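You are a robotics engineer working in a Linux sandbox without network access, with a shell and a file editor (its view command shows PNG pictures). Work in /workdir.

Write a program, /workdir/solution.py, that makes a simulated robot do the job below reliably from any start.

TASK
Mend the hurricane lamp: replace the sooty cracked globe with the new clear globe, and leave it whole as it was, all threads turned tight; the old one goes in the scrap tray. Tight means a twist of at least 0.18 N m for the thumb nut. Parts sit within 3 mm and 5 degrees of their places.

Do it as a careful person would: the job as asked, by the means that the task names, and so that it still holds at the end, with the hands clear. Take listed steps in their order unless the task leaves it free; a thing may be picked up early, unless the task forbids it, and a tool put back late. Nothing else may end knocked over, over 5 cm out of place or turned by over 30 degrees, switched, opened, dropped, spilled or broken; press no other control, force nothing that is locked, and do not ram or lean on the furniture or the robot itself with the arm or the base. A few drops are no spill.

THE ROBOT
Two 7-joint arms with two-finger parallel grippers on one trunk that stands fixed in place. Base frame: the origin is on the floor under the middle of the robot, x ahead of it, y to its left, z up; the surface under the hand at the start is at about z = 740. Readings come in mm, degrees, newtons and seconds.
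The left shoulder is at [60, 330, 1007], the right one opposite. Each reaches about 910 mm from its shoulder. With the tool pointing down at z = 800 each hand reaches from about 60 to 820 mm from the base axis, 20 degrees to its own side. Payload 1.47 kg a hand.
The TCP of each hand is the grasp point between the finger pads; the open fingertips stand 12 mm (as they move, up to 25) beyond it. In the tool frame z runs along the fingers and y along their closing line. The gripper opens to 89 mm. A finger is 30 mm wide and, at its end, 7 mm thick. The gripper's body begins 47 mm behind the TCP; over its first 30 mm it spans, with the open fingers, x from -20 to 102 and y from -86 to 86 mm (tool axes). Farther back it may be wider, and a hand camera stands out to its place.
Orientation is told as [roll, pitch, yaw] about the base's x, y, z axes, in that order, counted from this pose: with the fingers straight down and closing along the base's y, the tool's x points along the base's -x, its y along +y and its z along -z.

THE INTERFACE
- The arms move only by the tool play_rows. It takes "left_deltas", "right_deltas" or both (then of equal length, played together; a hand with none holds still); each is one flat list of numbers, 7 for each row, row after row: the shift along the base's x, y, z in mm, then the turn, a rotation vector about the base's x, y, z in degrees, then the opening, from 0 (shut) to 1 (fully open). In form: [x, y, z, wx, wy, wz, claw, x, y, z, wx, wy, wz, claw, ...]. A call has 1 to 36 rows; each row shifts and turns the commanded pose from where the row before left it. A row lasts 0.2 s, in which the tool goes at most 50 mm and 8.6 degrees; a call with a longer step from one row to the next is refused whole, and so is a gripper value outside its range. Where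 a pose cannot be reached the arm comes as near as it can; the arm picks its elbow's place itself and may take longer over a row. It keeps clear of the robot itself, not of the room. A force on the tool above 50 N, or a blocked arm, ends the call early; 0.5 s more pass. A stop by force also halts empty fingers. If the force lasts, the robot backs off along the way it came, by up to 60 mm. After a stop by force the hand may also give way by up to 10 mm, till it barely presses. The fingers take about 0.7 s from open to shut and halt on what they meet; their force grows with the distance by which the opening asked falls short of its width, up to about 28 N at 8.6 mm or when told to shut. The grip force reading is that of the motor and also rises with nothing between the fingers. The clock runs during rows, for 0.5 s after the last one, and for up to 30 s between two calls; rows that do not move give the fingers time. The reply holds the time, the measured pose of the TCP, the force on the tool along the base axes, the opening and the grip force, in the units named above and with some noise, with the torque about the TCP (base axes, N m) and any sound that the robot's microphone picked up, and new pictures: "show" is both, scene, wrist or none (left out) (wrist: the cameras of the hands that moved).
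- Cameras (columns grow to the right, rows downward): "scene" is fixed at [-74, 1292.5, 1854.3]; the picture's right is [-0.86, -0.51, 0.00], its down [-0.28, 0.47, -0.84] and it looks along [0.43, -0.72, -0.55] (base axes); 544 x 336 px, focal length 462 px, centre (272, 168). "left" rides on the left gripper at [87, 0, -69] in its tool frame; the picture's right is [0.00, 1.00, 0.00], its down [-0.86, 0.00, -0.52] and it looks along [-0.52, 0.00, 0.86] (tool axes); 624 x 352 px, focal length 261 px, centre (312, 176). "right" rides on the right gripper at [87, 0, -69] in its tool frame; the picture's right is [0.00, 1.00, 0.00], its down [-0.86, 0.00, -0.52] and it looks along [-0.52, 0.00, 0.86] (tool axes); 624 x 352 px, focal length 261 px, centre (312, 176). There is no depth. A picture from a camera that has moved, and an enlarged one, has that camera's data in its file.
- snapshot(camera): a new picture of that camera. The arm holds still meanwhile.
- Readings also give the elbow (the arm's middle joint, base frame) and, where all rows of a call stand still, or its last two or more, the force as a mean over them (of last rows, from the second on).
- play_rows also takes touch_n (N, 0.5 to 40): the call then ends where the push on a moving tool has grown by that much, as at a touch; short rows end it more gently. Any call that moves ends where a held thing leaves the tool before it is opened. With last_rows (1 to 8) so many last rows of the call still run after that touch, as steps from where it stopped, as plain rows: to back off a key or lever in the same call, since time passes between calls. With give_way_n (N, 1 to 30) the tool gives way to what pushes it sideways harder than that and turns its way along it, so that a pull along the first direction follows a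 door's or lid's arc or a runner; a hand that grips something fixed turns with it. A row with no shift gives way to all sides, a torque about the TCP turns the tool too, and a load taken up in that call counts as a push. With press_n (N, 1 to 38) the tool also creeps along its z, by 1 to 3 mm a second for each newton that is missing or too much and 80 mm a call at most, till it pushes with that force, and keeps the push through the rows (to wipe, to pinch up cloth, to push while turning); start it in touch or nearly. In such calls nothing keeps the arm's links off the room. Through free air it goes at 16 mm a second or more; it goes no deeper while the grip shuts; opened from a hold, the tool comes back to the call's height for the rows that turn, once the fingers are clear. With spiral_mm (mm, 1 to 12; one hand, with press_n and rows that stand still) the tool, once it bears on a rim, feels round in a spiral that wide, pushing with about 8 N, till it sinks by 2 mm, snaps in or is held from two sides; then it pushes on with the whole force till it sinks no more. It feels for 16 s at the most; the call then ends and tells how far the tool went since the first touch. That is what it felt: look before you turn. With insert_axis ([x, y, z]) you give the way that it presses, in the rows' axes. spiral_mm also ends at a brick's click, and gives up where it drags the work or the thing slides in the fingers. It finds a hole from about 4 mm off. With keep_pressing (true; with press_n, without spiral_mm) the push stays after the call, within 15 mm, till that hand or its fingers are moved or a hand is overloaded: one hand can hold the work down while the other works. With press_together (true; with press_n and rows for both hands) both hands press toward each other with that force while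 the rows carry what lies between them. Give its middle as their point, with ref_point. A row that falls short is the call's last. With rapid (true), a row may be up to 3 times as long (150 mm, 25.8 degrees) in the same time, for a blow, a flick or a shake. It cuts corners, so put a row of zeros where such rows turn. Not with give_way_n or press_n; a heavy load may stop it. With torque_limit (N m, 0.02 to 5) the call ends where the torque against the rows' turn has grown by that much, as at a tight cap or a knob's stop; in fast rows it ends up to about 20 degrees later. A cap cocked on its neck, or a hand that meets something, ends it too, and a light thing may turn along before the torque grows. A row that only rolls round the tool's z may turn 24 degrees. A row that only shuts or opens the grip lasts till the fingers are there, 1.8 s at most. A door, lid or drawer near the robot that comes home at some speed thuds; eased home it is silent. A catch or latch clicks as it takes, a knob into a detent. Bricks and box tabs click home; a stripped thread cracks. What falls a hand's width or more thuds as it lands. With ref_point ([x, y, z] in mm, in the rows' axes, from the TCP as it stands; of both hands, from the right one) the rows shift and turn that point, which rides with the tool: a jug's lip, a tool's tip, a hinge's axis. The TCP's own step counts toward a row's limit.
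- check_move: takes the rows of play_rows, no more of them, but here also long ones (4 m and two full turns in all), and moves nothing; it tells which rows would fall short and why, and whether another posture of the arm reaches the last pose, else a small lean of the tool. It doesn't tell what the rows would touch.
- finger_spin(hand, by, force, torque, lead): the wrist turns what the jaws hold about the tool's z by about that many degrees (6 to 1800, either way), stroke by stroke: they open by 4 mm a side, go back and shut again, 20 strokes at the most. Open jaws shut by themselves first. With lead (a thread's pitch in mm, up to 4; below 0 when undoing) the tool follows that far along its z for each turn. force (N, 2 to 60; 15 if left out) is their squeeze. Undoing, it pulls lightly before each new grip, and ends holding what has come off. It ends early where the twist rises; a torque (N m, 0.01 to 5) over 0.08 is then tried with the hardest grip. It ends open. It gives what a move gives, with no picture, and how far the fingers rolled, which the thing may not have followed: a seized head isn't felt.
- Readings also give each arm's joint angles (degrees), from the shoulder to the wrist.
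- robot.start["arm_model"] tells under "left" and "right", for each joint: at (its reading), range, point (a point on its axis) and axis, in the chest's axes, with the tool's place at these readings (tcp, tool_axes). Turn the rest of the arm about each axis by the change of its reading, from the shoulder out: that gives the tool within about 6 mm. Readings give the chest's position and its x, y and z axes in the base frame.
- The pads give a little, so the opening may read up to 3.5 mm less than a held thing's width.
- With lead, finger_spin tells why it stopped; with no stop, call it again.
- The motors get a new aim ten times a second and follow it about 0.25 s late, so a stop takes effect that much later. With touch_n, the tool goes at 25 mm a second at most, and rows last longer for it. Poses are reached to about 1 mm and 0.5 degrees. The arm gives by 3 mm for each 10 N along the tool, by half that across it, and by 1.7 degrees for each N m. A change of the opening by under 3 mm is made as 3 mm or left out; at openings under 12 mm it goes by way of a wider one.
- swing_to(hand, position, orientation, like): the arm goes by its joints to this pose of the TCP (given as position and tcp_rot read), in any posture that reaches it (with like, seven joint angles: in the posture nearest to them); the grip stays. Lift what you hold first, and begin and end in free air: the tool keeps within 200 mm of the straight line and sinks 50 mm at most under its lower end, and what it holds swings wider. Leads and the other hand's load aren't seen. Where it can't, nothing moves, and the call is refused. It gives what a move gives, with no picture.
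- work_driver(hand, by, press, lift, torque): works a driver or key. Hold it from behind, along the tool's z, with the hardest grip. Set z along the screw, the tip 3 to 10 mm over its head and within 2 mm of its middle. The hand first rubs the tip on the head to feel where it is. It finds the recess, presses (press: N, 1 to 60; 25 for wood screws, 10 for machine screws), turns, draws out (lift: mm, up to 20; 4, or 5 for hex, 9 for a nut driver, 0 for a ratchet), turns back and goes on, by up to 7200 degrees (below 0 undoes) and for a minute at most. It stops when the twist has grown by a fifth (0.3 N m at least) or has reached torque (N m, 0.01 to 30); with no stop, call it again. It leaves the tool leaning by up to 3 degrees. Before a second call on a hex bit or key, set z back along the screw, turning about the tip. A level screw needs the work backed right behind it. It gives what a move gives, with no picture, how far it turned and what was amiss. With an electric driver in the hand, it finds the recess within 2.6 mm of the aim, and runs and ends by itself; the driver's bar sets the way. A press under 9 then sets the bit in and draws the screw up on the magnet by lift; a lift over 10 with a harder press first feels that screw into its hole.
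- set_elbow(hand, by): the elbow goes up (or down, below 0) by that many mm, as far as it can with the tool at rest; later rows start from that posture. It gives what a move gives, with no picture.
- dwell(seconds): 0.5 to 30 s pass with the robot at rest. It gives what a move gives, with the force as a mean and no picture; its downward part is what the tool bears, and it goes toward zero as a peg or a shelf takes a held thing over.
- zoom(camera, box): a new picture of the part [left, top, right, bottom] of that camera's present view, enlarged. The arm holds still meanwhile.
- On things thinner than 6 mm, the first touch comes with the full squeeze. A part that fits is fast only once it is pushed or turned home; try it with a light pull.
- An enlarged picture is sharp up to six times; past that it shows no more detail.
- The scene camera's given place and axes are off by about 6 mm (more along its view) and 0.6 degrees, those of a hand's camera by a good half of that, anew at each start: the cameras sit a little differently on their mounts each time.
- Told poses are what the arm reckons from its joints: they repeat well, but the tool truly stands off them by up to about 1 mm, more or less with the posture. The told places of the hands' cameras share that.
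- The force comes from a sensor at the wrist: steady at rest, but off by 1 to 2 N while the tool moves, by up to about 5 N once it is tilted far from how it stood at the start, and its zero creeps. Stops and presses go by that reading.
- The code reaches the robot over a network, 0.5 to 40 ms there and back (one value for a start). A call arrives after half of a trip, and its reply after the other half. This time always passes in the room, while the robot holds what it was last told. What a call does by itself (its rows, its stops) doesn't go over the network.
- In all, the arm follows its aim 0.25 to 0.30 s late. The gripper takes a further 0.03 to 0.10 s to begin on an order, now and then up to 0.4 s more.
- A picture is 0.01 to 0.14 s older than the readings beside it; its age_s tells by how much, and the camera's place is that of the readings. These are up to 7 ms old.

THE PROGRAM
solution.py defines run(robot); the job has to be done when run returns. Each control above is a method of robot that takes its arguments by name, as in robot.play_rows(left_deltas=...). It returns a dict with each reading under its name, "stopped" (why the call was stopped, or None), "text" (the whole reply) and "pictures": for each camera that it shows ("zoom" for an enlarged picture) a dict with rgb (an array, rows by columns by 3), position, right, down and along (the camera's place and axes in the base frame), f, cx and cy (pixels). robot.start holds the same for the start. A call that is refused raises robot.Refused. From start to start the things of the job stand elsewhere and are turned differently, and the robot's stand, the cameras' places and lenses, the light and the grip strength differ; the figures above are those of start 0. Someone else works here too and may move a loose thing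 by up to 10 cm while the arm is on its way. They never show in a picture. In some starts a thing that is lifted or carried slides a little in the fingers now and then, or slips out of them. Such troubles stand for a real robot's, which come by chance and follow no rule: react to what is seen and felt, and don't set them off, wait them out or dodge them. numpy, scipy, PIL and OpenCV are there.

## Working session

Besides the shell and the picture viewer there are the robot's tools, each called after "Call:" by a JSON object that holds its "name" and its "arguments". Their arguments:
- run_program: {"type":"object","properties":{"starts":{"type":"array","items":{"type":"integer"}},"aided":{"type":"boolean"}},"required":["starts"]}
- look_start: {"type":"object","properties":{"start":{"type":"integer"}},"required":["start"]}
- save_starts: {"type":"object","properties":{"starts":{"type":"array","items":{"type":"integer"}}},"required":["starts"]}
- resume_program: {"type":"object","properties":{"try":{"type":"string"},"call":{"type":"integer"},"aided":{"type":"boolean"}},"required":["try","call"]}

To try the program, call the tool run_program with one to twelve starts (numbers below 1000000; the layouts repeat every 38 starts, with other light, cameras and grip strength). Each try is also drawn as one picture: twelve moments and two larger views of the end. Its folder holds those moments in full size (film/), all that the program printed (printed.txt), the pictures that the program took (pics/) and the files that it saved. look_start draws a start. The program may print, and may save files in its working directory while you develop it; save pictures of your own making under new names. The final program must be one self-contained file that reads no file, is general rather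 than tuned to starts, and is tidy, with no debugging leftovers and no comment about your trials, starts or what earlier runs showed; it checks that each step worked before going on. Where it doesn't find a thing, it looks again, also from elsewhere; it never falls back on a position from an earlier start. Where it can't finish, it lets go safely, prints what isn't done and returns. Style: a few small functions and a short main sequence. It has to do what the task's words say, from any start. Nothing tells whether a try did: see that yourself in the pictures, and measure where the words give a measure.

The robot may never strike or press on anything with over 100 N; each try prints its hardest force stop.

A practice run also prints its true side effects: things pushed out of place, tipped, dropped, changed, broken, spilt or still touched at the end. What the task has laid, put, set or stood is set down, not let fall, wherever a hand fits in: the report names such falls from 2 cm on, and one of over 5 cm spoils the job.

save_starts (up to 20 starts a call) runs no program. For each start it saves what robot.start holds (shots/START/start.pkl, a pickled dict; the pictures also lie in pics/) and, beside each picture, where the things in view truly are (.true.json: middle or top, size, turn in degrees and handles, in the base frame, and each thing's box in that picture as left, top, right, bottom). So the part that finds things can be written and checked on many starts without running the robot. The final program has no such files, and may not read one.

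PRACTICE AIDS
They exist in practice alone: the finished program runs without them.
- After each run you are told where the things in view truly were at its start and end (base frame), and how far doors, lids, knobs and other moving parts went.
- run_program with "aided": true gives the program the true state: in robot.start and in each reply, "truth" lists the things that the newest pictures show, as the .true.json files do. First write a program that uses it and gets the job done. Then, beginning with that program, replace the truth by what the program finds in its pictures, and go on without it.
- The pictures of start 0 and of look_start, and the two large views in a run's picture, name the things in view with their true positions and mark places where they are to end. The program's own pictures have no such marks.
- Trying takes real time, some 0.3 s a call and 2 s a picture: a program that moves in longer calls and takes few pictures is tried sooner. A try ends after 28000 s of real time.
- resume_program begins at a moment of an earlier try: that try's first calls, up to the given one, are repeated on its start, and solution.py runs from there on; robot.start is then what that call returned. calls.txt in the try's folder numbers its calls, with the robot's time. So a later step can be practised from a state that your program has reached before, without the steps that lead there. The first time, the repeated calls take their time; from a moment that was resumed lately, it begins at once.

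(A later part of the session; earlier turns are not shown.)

```bash
cd /workdir; ls; cat mk.sh; cat p0.py
```

```text
aided1.py
an.py
col.py
dev.py
e1.py
exp.py
final.py
grips.pkl
head.py
hooks.py
kin.py
lib0.py
mk.sh
mont.py
motion.py
mounts.pkl
mv.py
off.py
ov.py
p0.py
p1.py
p2.py
p2_old.py
p3.py
p3_old.py
pics
runs
shots
solution.py
start0
sv.py
t.py
t2.py
t3.py
tab.py
v
vis0.py
x.py
#!/bin/bash
cd /workdir; cat p0.py p1.py p2.py p3.py > final.py; cat final.py hooks.py $1 > solution.py; python -m pyflakes final.py 2>/dev/null; python -c "import ast;ast.parse(open('solution.py').read())"; wc -l final.py
"""Mend the hurricane lamp: nuts and crown off, old globe into the tray, new globe in, crown and nuts back on.

Lengths are in mm and angles in degrees, in the base frame unless a name says otherwise.
"""
from itertools import product

import cv2
import numpy as np
from scipy import ndimage
from scipy.optimize import least_squares
from scipy.spatial.transform import Rotation

UP = np.array([0.0, 0.0, 1.0])
SHOULDER = {"left": np.array([60.0, 330.0, 1007.0]), "right": np.array([60.0, -330.0, 1007.0])}
FOLDED, STRETCHED = 245.0, 645.0
FULL_GAP = 88.8

TABLE = 740.0
TABLE_COLOUR = np.array([100.0, 128.0, 126.0])
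TRAY_FLOOR = TABLE + 4
GLOBE_SEAT = TABLE + 56
CROWN_SEAT = TABLE + 158
NUT_SEAT = TABLE + 171
STUD_TIP = TABLE + 182
POST_RADIUS = 68.0
GLOBE_HEIGHT = 110.0
NUT_HEIGHT, NUT_FLATS = 14.0, 24.0
THREAD_TURNS, PITCH = 6, 1.0
TIGHT = 0.18


class Setback(Exception):
    """A step did not work as meant."""


def wrap(angle, period=360.0):
    return (angle + period / 2) % period - period / 2


def unit(angle):
    return np.array([np.cos(np.radians(angle)), np.sin(np.radians(angle)), 0.0])


def bearing(v):
    return np.degrees(np.arctan2(v[1], v[0]))


def at(xy, z):
    return np.array([xy[0], xy[1], z], float)


def apart(a, b):
    """Distance as seen from above."""
    return np.linalg.norm(np.asarray(a)[..., :2] - np.asarray(b)[..., :2], axis=-1)


def ramp(value, low, high):
    return np.clip((value - low) / (high - low), 0, 1).astype(np.float32)
```

```bash
cd /workdir; cat p1.py
```

```text
# ---------------------------------------------------------------- seeing

def white_balance(picture, otherwise):
    """Gains that give the table its usual green, if the picture shows enough of it."""
    rgb = picture["rgb"].reshape(-1, 3).astype(float)
    green = (rgb[:, 1] > 1.08 * rgb[:, 0]) & (rgb[:, 1] > 0.92 * rgb[:, 2]) & (rgb[:, 1] > 50)
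    return TABLE_COLOUR / np.median(rgb[green], axis=0) if green.mean() > 0.2 else otherwise


class View:
    """A picture, split into layers of colour, with its camera. `screens` are clouds of points that block the sight."""

    def __init__(self, picture, gain, mount, screens=()):
        self.told = picture["position"], np.column_stack([picture["right"], picture["down"], picture["along"]])
        self.f, self.middle = picture["f"], np.array([picture["cx"], picture["cy"]]) - 0.5
        self.remount(mount)
        raw = picture["rgb"].astype(np.float32)
        r, g, b = np.moveaxis(raw * gain.astype(np.float32), 2, 0)
        light = (r + g + b) / 3
        brass = ramp(raw[..., :2].min(2) - raw[..., 2], 5, 45)
        blue = ramp(b - g, 18, 42)
        green = ramp((g - r) / (g + 10), 0.08, 0.13) * (1 - blue)
        seen = np.ones_like(light)
        for points in screens:
            cv2.fillConvexPoly(seen, cv2.convexHull(self.pixel(points).astype(np.int32)), 0)
        self.layers = {
            "seen": seen, "light": light, "brass": brass, "blue": blue,
            "gold": brass * ramp(r, 90, 170),
            "bare": green * ramp(light, 165, 150) * ramp(light, 65, 85),
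            "white": ramp(light, 150, 175),
            "glass": green * ramp(light, 135, 150),
            "soot": (1 - green) * (1 - blue) * (1 - brass) * ramp(light, 135, 115),
        }

    def remount(self, mount):
        """Correct the told place of the camera by a shift and a turn along its own axes."""
        position, frame = self.told
        self.origin = position + frame @ mount[:3]
        self.frame = frame @ Rotation.from_rotvec(mount[3:], degrees=True).as_matrix()

    def pixel(self, points):
        local = (points - self.origin) @ self.frame
        return self.middle + self.f * local[..., :2] / np.maximum(local[..., 2:], 1)

    def on_level(self, pixel, z):
        ray = self.frame @ [*(pixel - self.middle) / self.f, 1]
        return self.origin + ray * (z - self.origin[2]) / ray[2]

    def sample(self, layer, points):
        return cv2.remap(self.layers[layer], self.pixel(points).astype(np.float32), None, cv2.INTER_LINEAR)


def grid(centre, half, cell):
    steps = np.arange(-round(half / cell), round(half / cell) + 1) * cell
    return np.stack(np.meshgrid(steps, steps, [0], indexing="ij"), -1)[:, :, 0] + centre


def plan(views, layer, points):
    """What the views together show of a layer at these points; "ridge" stands for thin bright lines."""
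    if layer == "ridge":
        cell = points[1, 0, 0] - points[0, 0, 0]
        maps = [view.sample("light", points) for view in views]
        maps = [ramp(ndimage.gaussian_filter(m, 0.8 / cell) - ndimage.gaussian_filter(m, 3.5 / cell), 0, 4) for m in maps]
    else:
        maps = [view.sample(layer, points) for view in views]
    seen = [view.sample("seen", points) for view in views]
    return (sum(m * s for m, s in zip(maps, seen)) + 0.003) / (sum(seen) + 0.01)


def ring(inner, outer):
    return lambda u, v: (inner <= np.hypot(u, v)) & (np.hypot(u, v) < outer)


def square(inner, outer):
    return lambda u, v: (inner <= np.maximum(abs(u), abs(v))) & (np.maximum(abs(u), abs(v)) < outer)


def bars(along, across):
    """Four rectangles, mirrored about both axes."""
    return lambda u, v: (along[0] <= abs(u)) & (abs(u) < along[1]) & (across[0] <= abs(v)) & (abs(v) < across[1])


class Shape:
    """How a thing looks from above. Each part is (layer, height over its foot, outline, whether the layer is there)."""

    def __init__(self, size, cell, parts, yaws=(0,)):
        self.size, self.cell, self.parts, self.yaws = size, cell, parts, yaws

    def scores(self, views, centre, half):
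        """The places round `centre`, how well the thing fits at each (0 to 1), and turned how."""
        points, local = grid(centre, half + self.size, self.cell), grid(0, self.size, self.cell)
        maps = [plan(views, layer, points + height * UP) for layer, height, _, _ in self.parts]
        scores = np.ones((len(self.yaws), *points.shape[:2]), np.float32)
        for score, yaw in zip(scores, self.yaws):
            for layer_map, (_, _, outline, there) in zip(maps, self.parts):
                mask = outline(local @ unit(yaw), local @ unit(yaw + 90))
                share = cv2.filter2D(layer_map, -1, mask / mask.sum())
                score *= share if there else 1 - share
        return points, scores.max(0) * (apart(points, centre) <= half), np.take(self.yaws, scores.argmax(0))

    def find(self, views, centre, half):
        points, score, yaw = self.scores(views, centre, half)
        best = np.unravel_index(score.argmax(), score.shape)
        return points[best], float(yaw[best]), float(score[best])


TANK = Shape(90, 3, [("blue", 32, ring(44, 57), True), ("bare", 15, ring(72, 88), True)])
POSTS = Shape(74, 1.5, [("brass", 179, bars((66, 70), (0, 2)), True)], np.arange(0, 180, 1.5))
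NUTS = Shape(82, 1.5, [("gold", 185, lambda u, v: ring(5, 12)(abs(u) - POST_RADIUS, v), True)], np.arange(0, 180, 1.5))
NUT = Shape(20, 1, [("gold", 14, ring(5, 11), True), ("gold", 14, ring(15, 19), False)])
CROWN = Shape(86, 2, [("blue", 13, bars((36, 80), (0, 10)), True), ("blue", 13, bars((45, 82), (13, 20)), False),
                      ("blue", 13, bars((82, 86), (0, 10)), False), ("blue", 47, ring(0, 21), True)], np.arange(0, 180, 3))
TRAY = Shape(124, 3, [("white", 4, square(0, 58), True), ("bare", 20, square(76, 88), True)], np.arange(0, 90, 5))
RIM = Shape(32, 1.25, [("ridge", 110, ring(24.5, 27), True), ("ridge", 110, ring(29, 32), False)])
NEW_GLOBE = Shape(32, 1.25, RIM.parts + [("glass", 45, ring(0, 32), True)])
OLD_GLOBE = Shape(32, 1.25, RIM.parts[:1] + [("soot", 45, ring(0, 32), True), ("soot", 110, ring(0, 23), True)])
GALLERY = Shape(58, 1.25, [("ridge", 65, ring(31, 34), True), ("blue", 32, ring(46, 57), True)])


def fit_circle(view, layer, centre, radius, edge=1):
    """Centre and radius of a level circle: a bright line (edge 0), or where the layer ends (1) or begins (-1)."""
    ways = np.array([unit(angle) for angle in range(0, 360, 4)])
    model = np.column_stack([ways[:, :2], np.ones(len(ways))])
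    radii = radius + np.arange(-2 - min(2.5, radius / 3), 2 + min(2.5, radius / 3), 0.1)
    for _ in range(2):
        points = centre + ways[:, None] * radii[:, None]
        profile = view.sample(layer, points)
        slope = edge * ndimage.gaussian_filter1d(profile, 3, order=1) if edge else ndimage.gaussian_filter1d(profile, 9, order=2)
        strength = -slope[:, 20:-20] * view.sample("seen", points)[:, 20:-20]
        found, peak = radii[20:-20][strength.argmax(1)], strength.max(1)
        clear = peak > 0.25 * np.percentile(peak, 75)
        fit = least_squares(lambda p: clear * (model @ p - found), [0, 0, radius], loss="cauchy", f_scale=0.2).x
        centre = centre + at(fit, 0)
    if np.mean(clear & (abs(model @ fit - found) < 0.6)) < 0.5:
        raise Setback("an outline is not clear in the picture")
    return centre, fit[2]


def stud_tip(view, guess):
    """The top of the stud nearest to the guess: the end of its brass streak that points away from the camera."""
    points = grid(at(guess, STUD_TIP), 30, 0.2)
    labels, count = ndimage.label(view.sample("brass", points) > 0.5)
    away = bearing(guess - view.origin)
    tips = []
    for label in range(1, count + 1):
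        streak = points[labels == label]
        along, across = streak @ unit(away), streak @ unit(away + 90)
        head = across[along > along.max() - 5]
        if 4.5 < np.ptp(head) < 7.5 and len(head) > 300:
            tips.append(at((along.max() - 2.1) * unit(away) + head.mean() * unit(away + 90), STUD_TIP))
    tip = min(tips, key=lambda t: apart(t, guess), default=None)
    if tip is None or apart(tip, guess) > 8:
        raise Setback("a stud is not in sight")
    return tip
```

```bash
cd /workdir; cat p2.py
```

```text
# ---------------------------------------------------------------- moving

def axes_of(stance):
    """Tool axes for (heading, lean, spin): the fingers lean out along the heading, the side that the camera is on unless spun."""
    heading, lean, spin = stance
    return Rotation.from_euler("ZYZ", [heading, -lean, spin], degrees=True).as_matrix() @ np.diag([1.0, -1.0, -1.0])


def tip_length(gap):
    """How far the fingertips stand beyond the TCP."""
    return np.interp(gap, [0, 27, 53, 70, 89], [24.4, 25.1, 22.6, 19.0, 12.2])


def hand_balls(gap):
    """Balls (x, y, z, radius), in the tool frame, that stand for the fingers, knuckles, camera and wrist."""
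    side = gap / 2
    half = [(x, side + 3.5, z, 4) for x in (-11, 0, 11) for z in (tip_length(gap) - 4, 6)]
    half += [(-6, side + 9, -16, 10), (6, side + 9, -16, 10), (0, side + 22, -55, 20), (84, 28, -69, 19)]
    middle = [(84, 0, -69, 19), (48, 0, -75, 28)] + [(0, 0, z, 46) for z in (-95, -145, -195, -247)]
    return np.array(half + [(x, -y, z, r) for x, y, z, r in half] + middle)


class Hand:
    """One arm. `aim` and `stance` are the pose that it is told to hold; `load` is the part that it carries."""

    def __init__(self, robot, side):
        self.robot, self.side, self.sign = robot, side, 1 if side == "left" else -1
        self.claw, self.stance = 1.0, None
        self.load = self.load_foot = self.load_yaw = self.load_balls = None
        self.gain, self.mount = white_balance(robot.start["pictures"][side], np.ones(3)), np.zeros(6)
        self.read(robot.start)
        self.aim, self.aim_axes = self.pos, self.axes
        self.idle_force, self.idle_twist = self.force, self.twist

    def read(self, reply):
        self.pos, self.force, torque, turn, self.gap = (
            np.array(reply[f"{self.side}_{name}"], float)
            for name in ("position", "contact_force", "wrist_torque", "tcp_rot", "finger_gap"))
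        self.axes = Rotation.from_euler("xyz", turn, degrees=True).as_matrix() @ np.diag([-1.0, 1.0, -1.0])
        self.twist = torque[2]

    def call(self, control, **arguments):
        try:
            return getattr(self.robot, control)(**arguments)
        except self.robot.Refused as refusal:
            raise Setback(f"the robot refused: {refusal}")

    def view(self, picture):
        side, tip = self.gap / 2, tip_length(self.gap) + 1
        finger = np.array([(x, side + y, z) for x in (-15, 15) for y, z in ((0, tip), (8, tip), (0, -45), (40, -45))])
        return View(picture, self.gain, self.mount, [self.pos + finger * [1, y, 1] @ self.axes.T for y in (-1, 1)])

    def look(self):
        picture = self.call("snapshot", camera=self.side)["pictures"][self.side]
        self.gain = white_balance(picture, self.gain)
        return self.view(picture)

    def zoom(self, view, points, margin):
        """An enlarged picture of these points; `view` is a look from where the hand is now."""
        corners = np.array([(x, y, 0) for x in (-margin, margin) for y in (-margin, margin)])
        pixels = view.pixel(np.reshape(points, (-1, 1, 3)) + corners).reshape(-1, 2)
        box = np.clip([pixels.min(0), pixels.max(0)], 0, 2 * view.middle + 1)
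        return self.view(self.call("zoom", camera=self.side, box=box.ravel().tolist())["pictures"]["zoom"])

    def outward(self, point):
        return bearing(point - SHOULDER[self.side])

    def facing(self, point, swivel=0.0, lean=0.0):
        """The stance at this point with the wrist turned by `swivel` from the middle of its range."""
        return np.array([self.outward(point) + swivel, lean, 0.0])

    def stretch(self, point, stance):
        """How far the wrist joint is from the shoulder in this pose."""
        along = axes_of(stance)[:, 2]
        wrist = point - 247 * along - SHOULDER[self.side]
        across = wrist - (wrist @ along) * along
        return np.linalg.norm(wrist - 76 * across / np.linalg.norm(across))

    def reaches(self, point, stance):
        return FOLDED < self.stretch(point, stance) < STRETCHED

    def within_reach(self, point, stance):
        while self.stretch(point, stance) > STRETCHED and apart(point, SHOULDER[self.side]) > 200:
            point = point - 2 * unit(self.outward(point))
        return point

    def swing(self, point, stance, wrist=(0, 70, 0)):
        """Go by the joints, elbow up, with the wrist's joints near the given angles."""
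        point, axes = np.array(point, float), axes_of(stance)
        angles = Rotation.from_matrix(axes @ np.diag([-1.0, 1.0, -1.0])).as_euler("xyz", degrees=True)
        posture = [-self.sign * float(self.outward(point)), 10, 0, 100, *wrist]
        self.read(self.call("swing_to", hand=self.side, position=point.tolist(), orientation=angles.tolist(), like=posture))
        self.aim, self.aim_axes, self.stance = point, axes, np.array(stance, float)

    def play(self, rows, point, stance, **options):
        """Play the rows that lead to this pose; False if a touch or a torque that was asked for ended them."""
        for first in range(0, len(rows), 36):
            flat = [float(value) for row in rows[first:first + 36] for value in row]
            reply = self.call("play_rows", **{self.side + "_deltas": flat}, **options)
            self.read(reply)
            if reply["stopped"]:
                break
        stop = reply["stopped"] or ""
        self.aim, self.aim_axes = point, axes_of(stance)
        if stop:
            passed = np.linspace(self.stance, stance, 200)
            stance = max(passed, key=lambda s: np.sum(axes_of(s) * self.axes))
            self.aim_axes = axes_of(stance) if "row's line" in stop else self.axes
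        self.stance = stance
        if stop or "press_n" in options or np.linalg.norm(self.force) < 3:
            self.aim = np.clip(point, self.pos - 0.5, self.pos + 0.5)
        if self.load and (self.gap < self.load.width - 8 or "left the tool" in stop):
            name, self.load.lost, self.load = self.load.name, True, None
            raise Setback(f"the {name} slipped out of the fingers")
        if stop and "asked" not in stop:
            raise Setback(stop)
        if not stop and "press_n" not in options and np.linalg.norm(self.pos - point) > 8:
            raise Setback(f"the {self.side} hand fell short")
        return not stop

    def move(self, point, stance=None, step=30.0, turn=7.0, rest=0, **options):
        stance = self.stance if stance is None else np.array(stance, float)
        count = int(np.ceil(max(1, np.linalg.norm(point - self.aim) / step, abs(stance - self.stance).sum() / turn)))
        axes = [self.aim_axes] + [axes_of(s) for s in np.linspace(self.stance, stance, count + 1)[1:]]
        turns = [Rotation.from_matrix(new @ old.T).as_rotvec(degrees=True) for old, new in zip(axes, axes[1:])]
        rows = [[*(point - self.aim) / count, *turn, self.claw] for turn in turns]
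        return self.play(rows + [[0] * 6 + [self.claw]] * rest, point, stance, **options)

    def roll(self, angle, rise=0.0, turn=24.0, rest=0, **options):
        """Turn the upright tool about its own axis, counterclockwise as seen from above."""
        if not np.allclose(self.aim_axes, axes_of(self.stance)):
            self.move(self.aim)
        count = int(np.ceil(max(1, abs(angle) / turn)))
        rows = [[0, 0, rise / count, 0, 0, angle / count, self.claw]] * count + [[0] * 6 + [self.claw]] * rest
        return self.play(rows, self.aim + rise * UP, self.stance + [angle, 0, 0], **options)

    def swivel_to(self, swivel):
        self.roll(self.outward(self.aim) + swivel - self.stance[0])

    def settle(self, point):
        """Go to the point, and make good what the arm is then seen to miss it by."""
        self.move(point, step=10)
        for _ in range(3):
            if apart(self.pos, point) > 0.25:
                self.move(self.aim + at(point - self.pos, 0))

    def creep(self, point):
        """Approach gently; nothing should be in the way."""
        if not self.move(point, step=5, touch_n=6):
            raise Setback("something is in the way of the fingers")

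    def lower(self, point, slack=3.0):
        """Go down until something bears the hand, and tell how far above the point that is."""
        for _ in range(3):
            self.move(point - 6 * UP, step=1.2, touch_n=3)
            if self.pos[2] - point[2] < slack:
                break
        return self.pos[2] - point[2]

    def open(self, gap):
        self.claw = min(1.0, gap / FULL_GAP)
        self.play([[0] * 6 + [self.claw]], self.aim, self.stance)

    def grasp(self, part):
        self.idle_force, self.idle_twist = self.force, self.twist
        self.open(0)
        if abs(self.gap + 1 - part.width) > 4:
            raise Setback(f"the fingers missed the {part.name}")

    def take(self, part):
        """Note how the part sits in the fingers."""
        self.load, self.load_yaw = part, part.yaw - self.stance[0]
        self.load_foot = (part.foot - self.pos) @ self.axes
        self.load_balls = np.pad((part.underside() - self.pos) @ self.axes, ((0, 0), (0, 1)))

    def release(self):
        part, self.load = self.load, None
        part.foot, part.yaw = self.pos + self.axes @ self.load_foot, self.stance[0] + self.load_yaw
        self.open(part.width + 15)

    def carrying_to(self, foot, stance):
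        """Where the TCP is when the load stands at `foot`."""
        return foot - axes_of(stance) @ self.load_foot

    def clearance(self, point, stance, columns, gap=None):
        """The least distance of the hand, its load and its forearm from upright columns (x, y, radius, bottom, top)."""
        balls = hand_balls(self.gap if gap is None else gap)
        if self.load:
            balls = np.vstack([balls, self.load_balls])
        axes = axes_of(stance)
        forearm = np.linspace(point - 247 * axes[:, 2], SHOULDER[self.side], 8)[:4]
        centres, radii = np.vstack([point + balls[:, :3] @ axes.T, forearm]), np.append(balls[:, 3], [60] * 4)
        beside = apart(centres[:, None], columns) - columns[:, 2]
        beyond = np.maximum(columns[:, 3] - centres[:, 2:], centres[:, 2:] - columns[:, 4])
        outside = np.hypot(beside.clip(0), beyond.clip(0)) + np.maximum(beside, beyond).clip(None, 0)
        return (outside - radii[:, None]).min()

    def way_clearance(self, start, end, columns, gap=None):
        """The least clearance on the straight way between two poses (point, stance)."""
        count = int(np.linalg.norm(end[0] - start[0]) / 10 + abs(end[1] - start[1]).sum() / 6) + 2
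        way = zip(np.linspace(start[0], end[0], count), np.linspace(start[1], end[1], count))
        return min(self.clearance(point, stance, columns, gap) for point, stance in way)
```

```bash
cd /workdir; sed -n 1,330p p3.py
```

```text
# ---------------------------------------------------------------- the things

class Thing:
    """Something on the table. Its bulk is a list of upright cylinders (offset along its yaw, radius, bottom, top).

    The fingers take it across its `width`, with the TCP `hold` over its foot. `undone` counts a nut's turns off its seat.
    """

    def __init__(self, name, shape, bulk, width=0.0, hold=0.0, fitted=False):
        self.name, self.shape, self.bulk = name, shape, bulk
        self.width, self.hold = width, hold
        self.foot, self.yaw, self.undone = None, 0.0, 0.0
        self.fitted, self.lost = fitted, False

    def columns(self):
        return [(*(self.foot + offset * unit(self.yaw))[:2], radius, self.foot[2] + bottom, self.foot[2] + top)
                for offset, radius, bottom, top in self.bulk]

    def underside(self):
        return np.array([self.foot + offset * unit(self.yaw) + radius * unit(angle) + bottom * UP
                         for offset, radius, bottom, _ in self.bulk for angle in np.arange(0, 360, 800 / radius)])


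LAMP_BULK = [(0, 64, 0, 22), (0, 52, 22, 32), (0, 36, 32, 66), (0, 16, 66, 105), (68, 7, 30, 182), (-68, 7, 30, 182)]
CROWN_BULK = [(0, 34, 0, 30), (0, 23, 30, 72)] + [(offset, 13, 8, 13) for offset in (-68, -46, 46, 68)]
GLOBE_BULK = [(0, 28, 0, 110), (0, 39, 22, 80)]
NUT_BULK = [(0, 13, 0, 14)]

LOOKOUTS = [((430, 330, 1200), 15), ((520, 300, 1200), 40), ((500, 0, 1200), 40), ((420, 20, 1200), 15)]
PARKING = {"left": np.array([360.0, 500.0, 1100.0]), "right": np.array([360.0, -480.0, 1100.0])}
WORKTOP, WORKTOP_SIZE = np.array([560.0, 170.0, TABLE]), 520
HIGH = TABLE + 275


class Bench:
    """The two hands, and what is known of the things before them."""

    def __init__(self, robot):
        self.left, self.right = Hand(robot, "left"), Hand(robot, "right")
        self.lamp = Thing("lamp", TANK, LAMP_BULK, 15)
        self.tray = Thing("scrap tray", TRAY, [(0, 92, 0, 25)])
        self.crown = Thing("crown", CROWN, CROWN_BULK, 44, 49, fitted=True)
        self.old = Thing("old globe", OLD_GLOBE, GLOBE_BULK, 54, 110, fitted=True)
        self.new = Thing("new globe", NEW_GLOBE, GLOBE_BULK, 54, 110)
        self.nuts = [Thing("thumb nut", NUT, NUT_BULK, 26, 27, fitted=True) for _ in range(2)]
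        self.parts = [self.crown, self.old, self.new, *self.nuts]
        self.views, self.first_views = [], []
        self.bad_spots, self.way_back = [], []

    def post(self, nut):
        """The foot of the post that this nut belongs on."""
        return self.lamp.foot + POST_RADIUS * unit(self.lamp.yaw + 180 * self.nuts.index(nut))

    def seat(self, part):
        if part in self.nuts:
            return at(self.post(part), NUT_SEAT + PITCH * np.clip(part.undone, 0, THREAD_TURNS))
        return at(self.lamp.foot, CROWN_SEAT if part is self.crown else GLOBE_SEAT)

    def place_lamp(self, centre, yaw):
        self.lamp.foot, self.lamp.yaw = at(centre, TABLE), self.lamp.yaw + wrap(yaw - self.lamp.yaw, 180)
        for part in self.parts:
            if part.fitted:
                part.foot, part.yaw = self.seat(part), self.lamp.yaw

    def post_shape(self):
        return NUTS if all(nut.fitted for nut in self.nuts) else POSTS

    def columns(self, *but):
        things = [self.lamp, self.tray, *self.parts]
        but = [*but, self.left.load, self.right.load]
        return np.array([c for thing in things if thing.foot is not None and thing not in but for c in thing.columns()])


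# ---------------------------------------------------------------- getting about

def travel(bench, hand, point, stance):
    """Rise, go across at the lowest height that clears everything (an empty hand above all things), and sink."""
    columns, here, there = bench.columns(), (hand.aim, hand.stance), (hand.within_reach(point, stance), stance)
    margins = [min(8, hand.clearance(*here, columns) - 2), 9, min(8, hand.clearance(*there, columns) - 2)]
    lowest = point[2] if hand.load or apart(point, hand.aim) < 25 else max(point[2], HIGH)
    for height in np.arange(lowest, lowest + 300, 10):
        poses = [here, *((hand.within_reach(at(p, height), s), s) for p, s in (here, there)), there]
        if all(hand.way_clearance(a, b, columns) > margin for a, b, margin in zip(poses, poses[1:], margins)):
            break
    else:
        raise Setback("there is no free way")
    for goal, pose in poses[1:]:
        if np.linalg.norm(goal - hand.aim) + abs(pose - hand.stance).sum() > 1:
            hand.move(goal, pose, step=18 if hand.load else 35)


def park(bench, hand):
    point = PARKING[hand.side]
    if np.linalg.norm(hand.aim - point) > 5 or hand.stance is None:
        if hand.stance is not None and hand.stance[2] == 0:
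            travel(bench, hand, point, hand.facing(point))
        hand.swing(point, hand.facing(point))


def grip_point(part, foot, stance):
    """Where the TCP takes a part that stands at `foot`."""
    axes = axes_of(stance)
    if part.bulk is GLOBE_BULK:
        return foot + part.hold * UP - 6 * axes[:, 2]
    tip, lean = tip_length(part.width), np.radians(stance[1])
    touch = axes @ [-min(10, stance[1] / 2), 0, tip - 6]
    return at(foot - touch, foot[2] + part.hold - tip + tip * np.cos(lean) + 15 * np.sin(lean))


def best_stance(bench, hand, part, foot, lean, swivels=range(-150, 151, 10)):
    """The stance with this lean that handles the part at `foot` with most room, or None if none will do."""
    columns, rated = bench.columns(part), []
    for swivel in swivels:
        stance = hand.facing(foot, swivel, lean)
        point = grip_point(part, foot, stance)
        if hand.reaches(point, stance) and hand.reaches(point + (60 if part.bulk is GLOBE_BULK else 15) * UP, stance):
            room = hand.clearance(point, stance, columns, part.width + 18)
            if room > 4:
                rated.append((min(room, 25) - abs(swivel) / 15, stance))
    return max(rated, key=lambda pair: pair[0])[1] if rated else None


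def plan_carry(bench, hands, part, target):
    """The hand that needs the least lean to carry the part to the target, and its stances at both ends."""
    for lean, hand in product(range(0, 61, 4), hands):
        stances = [best_stance(bench, hand, part, foot, lean) for foot in (part.foot, target)]
        if all(stance is not None for stance in stances):
            return hand, *stances
    raise Setback(f"the {part.name} is out of reach")


def free_spot(bench, hand, part):
    """A bare place on the table near the lamp, handy for this hand, and the stance to set the part down there."""
    points = grid(WORKTOP, WORKTOP_SIZE, 2)
    bare = np.max([view.sample("bare", points) * view.sample("seen", points) for view in bench.views], 0)
    room = 2 * ndimage.distance_transform_edt(ndimage.gaussian_filter(bare, 1) > 0.4)[::5, ::5]
    points, columns = points[::5, ::5], bench.columns(part)
    for x, y, radius, *_ in [*columns, *bench.bad_spots]:
        room = np.minimum(room, apart(points, (x, y)) - radius - 15)
    size = max(abs(offset) + radius for offset, radius, _, _ in part.bulk)
    span = apart(points, SHOULDER[hand.side])
    fit = (room > size + 25) & (span > 350) & (span < 640) & (apart(points, bench.lamp.foot) > 150)
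    cost = apart(points, bench.lamp.foot) - 2 * np.minimum(room - size, 70) + 0.2 * span
    for spot in points[fit][np.argsort(cost[fit])][:300]:
        stance = best_stance(bench, hand, part, spot, hand.stance[1])
        if stance is not None and hand.clearance(grip_point(part, spot, stance), stance, columns, 60) > 20:
            return spot, stance
    raise Setback(f"there is no free place for the {part.name}")


# ---------------------------------------------------------------- finding things

def survey(bench):
    """Look over the whole table from several places, and find the lamp."""
    hand, views = bench.left, []
    park(bench, bench.right)
    if hand.stance is not None:
        park(bench, hand)
    hand.swing(LOOKOUTS[0][0], (0, LOOKOUTS[0][1], 0))
    hand.open(FULL_GAP)
    for point, lean in LOOKOUTS:
        hand.move(np.array(point, float), (0, lean, 0))
        views.append(hand.look())
    bench.views = views
    centre, _, score = TANK.find(views, WORKTOP, WORKTOP_SIZE)
    centre, yaw, post_score = bench.post_shape().find(views, centre, 15)
    if score < 0.35 or post_score < 0.2:
        raise Setback("the lamp is not in sight")
    bench.place_lamp(centre, yaw)


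def calibrate(bench):
    """Work out how the left camera really sits on its mount, from the two nuts seen from several sides."""
    hand, centre, sightings = bench.left, bench.lamp.foot, []
    near = min((bench.post(nut) for nut in bench.nuts), key=lambda post: apart(post, SHOULDER["left"]))
    side_on = wrap(bench.lamp.yaw + 90 - hand.outward(centre), 180)
    hand.open(40)
    for point, height, swivel in [(centre, 330, side_on), (centre, 275, side_on), (near, 275, 125),
                                  (near, 240, 125), (near, 240, 0), (near, 240, -125), (near, 275, -125)]:
        travel(bench, hand, at(point, TABLE + height), hand.facing(point, swivel))
        view = hand.look()
        for side, nut in zip((1, -1), bench.nuts):
            foot, _, score = NUT.find([view], bench.seat(nut), 20)
            if score > 0.8:
                top, _ = fit_circle(view, "gold", foot + NUT_HEIGHT * UP, 12.6)
                sightings.append((view, side, view.pixel(top), 0.0015 * np.linalg.norm(top - view.origin)))
        if not sightings:
            raise Setback("the lamp is not where it was")

    def misfit(guess):
        errors = [guess[:3] / 4, guess[3:6] / 0.35]
        for view, side, pixel, spread in sightings:
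            view.remount(guess[:6])
            seen = view.on_level(pixel, NUT_SEAT + NUT_HEIGHT) - side * POST_RADIUS * unit(guess[8])
            errors.append((seen[:2] - guess[6:8]) / spread)
        return np.concatenate(errors)

    fit = least_squares(misfit, [*hand.mount, *centre[:2], bench.lamp.yaw], loss="soft_l1")
    if len(sightings) < 8 or np.sqrt(np.mean(fit.fun ** 2)) > 3:
        raise Setback("the nuts do not stand where the lamp was seen")
    hand.mount = fit.x[:6]
    for view in bench.views:
        view.remount(hand.mount)
    bench.place_lamp(fit.x[6:8], fit.x[8])


def search(bench, thing):
    """Find a loose thing anywhere in the last survey."""
    found = []
    for z in (TABLE, TRAY_FLOOR) if thing in bench.parts else (TABLE,):
        points, score, yaw = thing.shape.scores(bench.views, at(WORKTOP, z), WORKTOP_SIZE)
        if thing in bench.nuts:
            before = NUT.scores(bench.first_views, at(WORKTOP, z), WORKTOP_SIZE)[1]
            score *= ndimage.maximum_filter(before, 15) < 0.15
            other = next(nut for nut in bench.nuts if nut is not thing)
            score *= (apart(points, bench.lamp.foot) > 70) & (other.lost | (apart(points, other.foot) > 15))
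        best = np.unravel_index(score.argmax(), score.shape)
        found.append((score[best], points[best], yaw[best]))
    score, foot, yaw = max(found, key=lambda entry: entry[0])
    if score < 0.3:
        raise Setback(f"the {thing.name} is not in sight")
    in_tray = thing is not bench.tray and apart(foot, bench.tray.foot) < 65
    thing.foot, thing.yaw = at(foot, TRAY_FLOOR if in_tray else TABLE), thing.yaw + wrap(yaw - thing.yaw, 180)
    thing.fitted = thing.lost = False


def still_on_lamp(bench, part):
    seat = bench.seat(part)
    if part in bench.nuts:
        return NUT.find(bench.views, seat, 6)[2] > 0.5
    if part is bench.crown:
        return plan(bench.views, "blue", grid(seat + 47 * UP, 12, 3)).mean() > 0.75
    return RIM.find(bench.views, seat, 8)[2] > 0.45


def take_stock(bench):
    """Find everything that is not on the lamp."""
    bench.first_views = bench.first_views or bench.views
    search(bench, bench.tray)
    for part in sorted(bench.parts, key=lambda p: p.lost):
        if part.lost and still_on_lamp(bench, part):
            part.foot, part.fitted, part.lost = bench.seat(part), True, False
        elif not part.fitted:
            search(bench, part)


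def measure_lamp(bench):
    """Look at both post tops from close by."""
    hand, centre = bench.left, bench.lamp.foot
    travel(bench, hand, at(centre, HIGH), hand.facing(centre, wrap(bench.lamp.yaw + 90 - hand.outward(centre), 180)))
    view = hand.zoom(hand.look(), [at(bench.post(nut), STUD_TIP) for nut in bench.nuts], 35)
    bench.place_lamp(*bench.post_shape().find([view], centre, 12)[:2])
    tops = [nut_top(view, nut.foot) if nut.fitted else stud_tip(view, bench.post(nut)) for nut in bench.nuts]
    if abs(apart(*tops) - 2 * POST_RADIUS) > 3:
        raise Setback("the lamp is not where it was")
    bench.place_lamp(np.mean(tops, 0), bearing(tops[0] - tops[1]))
    return view


def nut_top(view, guess):
    foot, _, score = NUT.find([view], guess, 18)
    if score < 0.5:
        raise Setback("a thumb nut is not where it was")
    return fit_circle(view, "gold", foot + NUT_HEIGHT * UP, 12.6)[0]


def pinpoint(bench, hand, part, stance):
    """Bring the open hand close over a part and measure where it stands."""
    hand.open(part.width + 18)
    rise = 35 if part in bench.nuts else 70 if part is bench.crown else 50
    travel(bench, hand, grip_point(part, part.foot, stance) - rise * axes_of(stance)[:, 2], stance)
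    view = hand.look()
    shape = RIM if part.fitted and part.bulk is GLOBE_BULK else part.shape
    foot, yaw, score = shape.find([view], part.foot, 12)
    if score < 0.3:
        raise Setback(f"the {part.name} is not where it was")
    if part in bench.nuts:
        foot = nut_top(hand.zoom(view, foot + NUT_HEIGHT * UP, 30), foot)
    elif part is bench.crown:
        part.yaw += wrap(yaw - part.yaw, 180)
        holes = [foot + side * POST_RADIUS * unit(part.yaw) + 13 * UP for side in (1, -1)]
        view = hand.zoom(view, holes, 15)
        holes = [fit_circle(view, "light", hole, 3.9, edge=-1)[0] for hole in holes]
        foot, part.yaw = np.mean(holes, 0), part.yaw + wrap(bearing(holes[0] - holes[1]) - part.yaw)
    elif hand is bench.left:
        rim = foot + GLOBE_HEIGHT * UP
        foot = fit_circle(hand.zoom(view, rim, 35), "light", rim, 25.7, edge=0)[0]
    else:
        return
    part.foot = at(foot, part.foot[2])


# ---------------------------------------------------------------- handling

def pick(bench, hand, part, stance, lift):
    hand.open(part.width + 18)
    point = grip_point(part, part.foot, stance)
    hand.move(hand.within_reach(point - 32 * axes_of(stance)[:, 2], stance), stance, step=15)
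    hand.creep(point)
    hand.grasp(part)
    hand.take(part)
    part.fitted = False
    hand.move(hand.aim + lift * UP, step=8)


def set_down(bench, hand, foot, stance):
    """Stand the load at `foot`, let go and draw back."""
    part, point = hand.load, hand.carrying_to(foot, stance)
    travel(bench, hand, point + 12 * UP, stance)
    if abs(hand.lower(point)) > 5:
        raise Setback(f"the {part.name} does not come to rest where it should")
    let_go(hand, foot[2])


def let_go(hand, level):
    part = hand.load
    hand.release()
    part.foot[2] = level
    hand.move(hand.within_reach(hand.aim - 55 * hand.axes[:, 2], hand.stance), step=15)


def put_aside(bench, hand):
    spot, stance = free_spot(bench, hand, hand.load)
    bench.bad_spots.append((*spot[:2], 0))
    set_down(bench, hand, spot, stance)
    bench.bad_spots.pop()


def gate(bench, hand, stance, toward):
```

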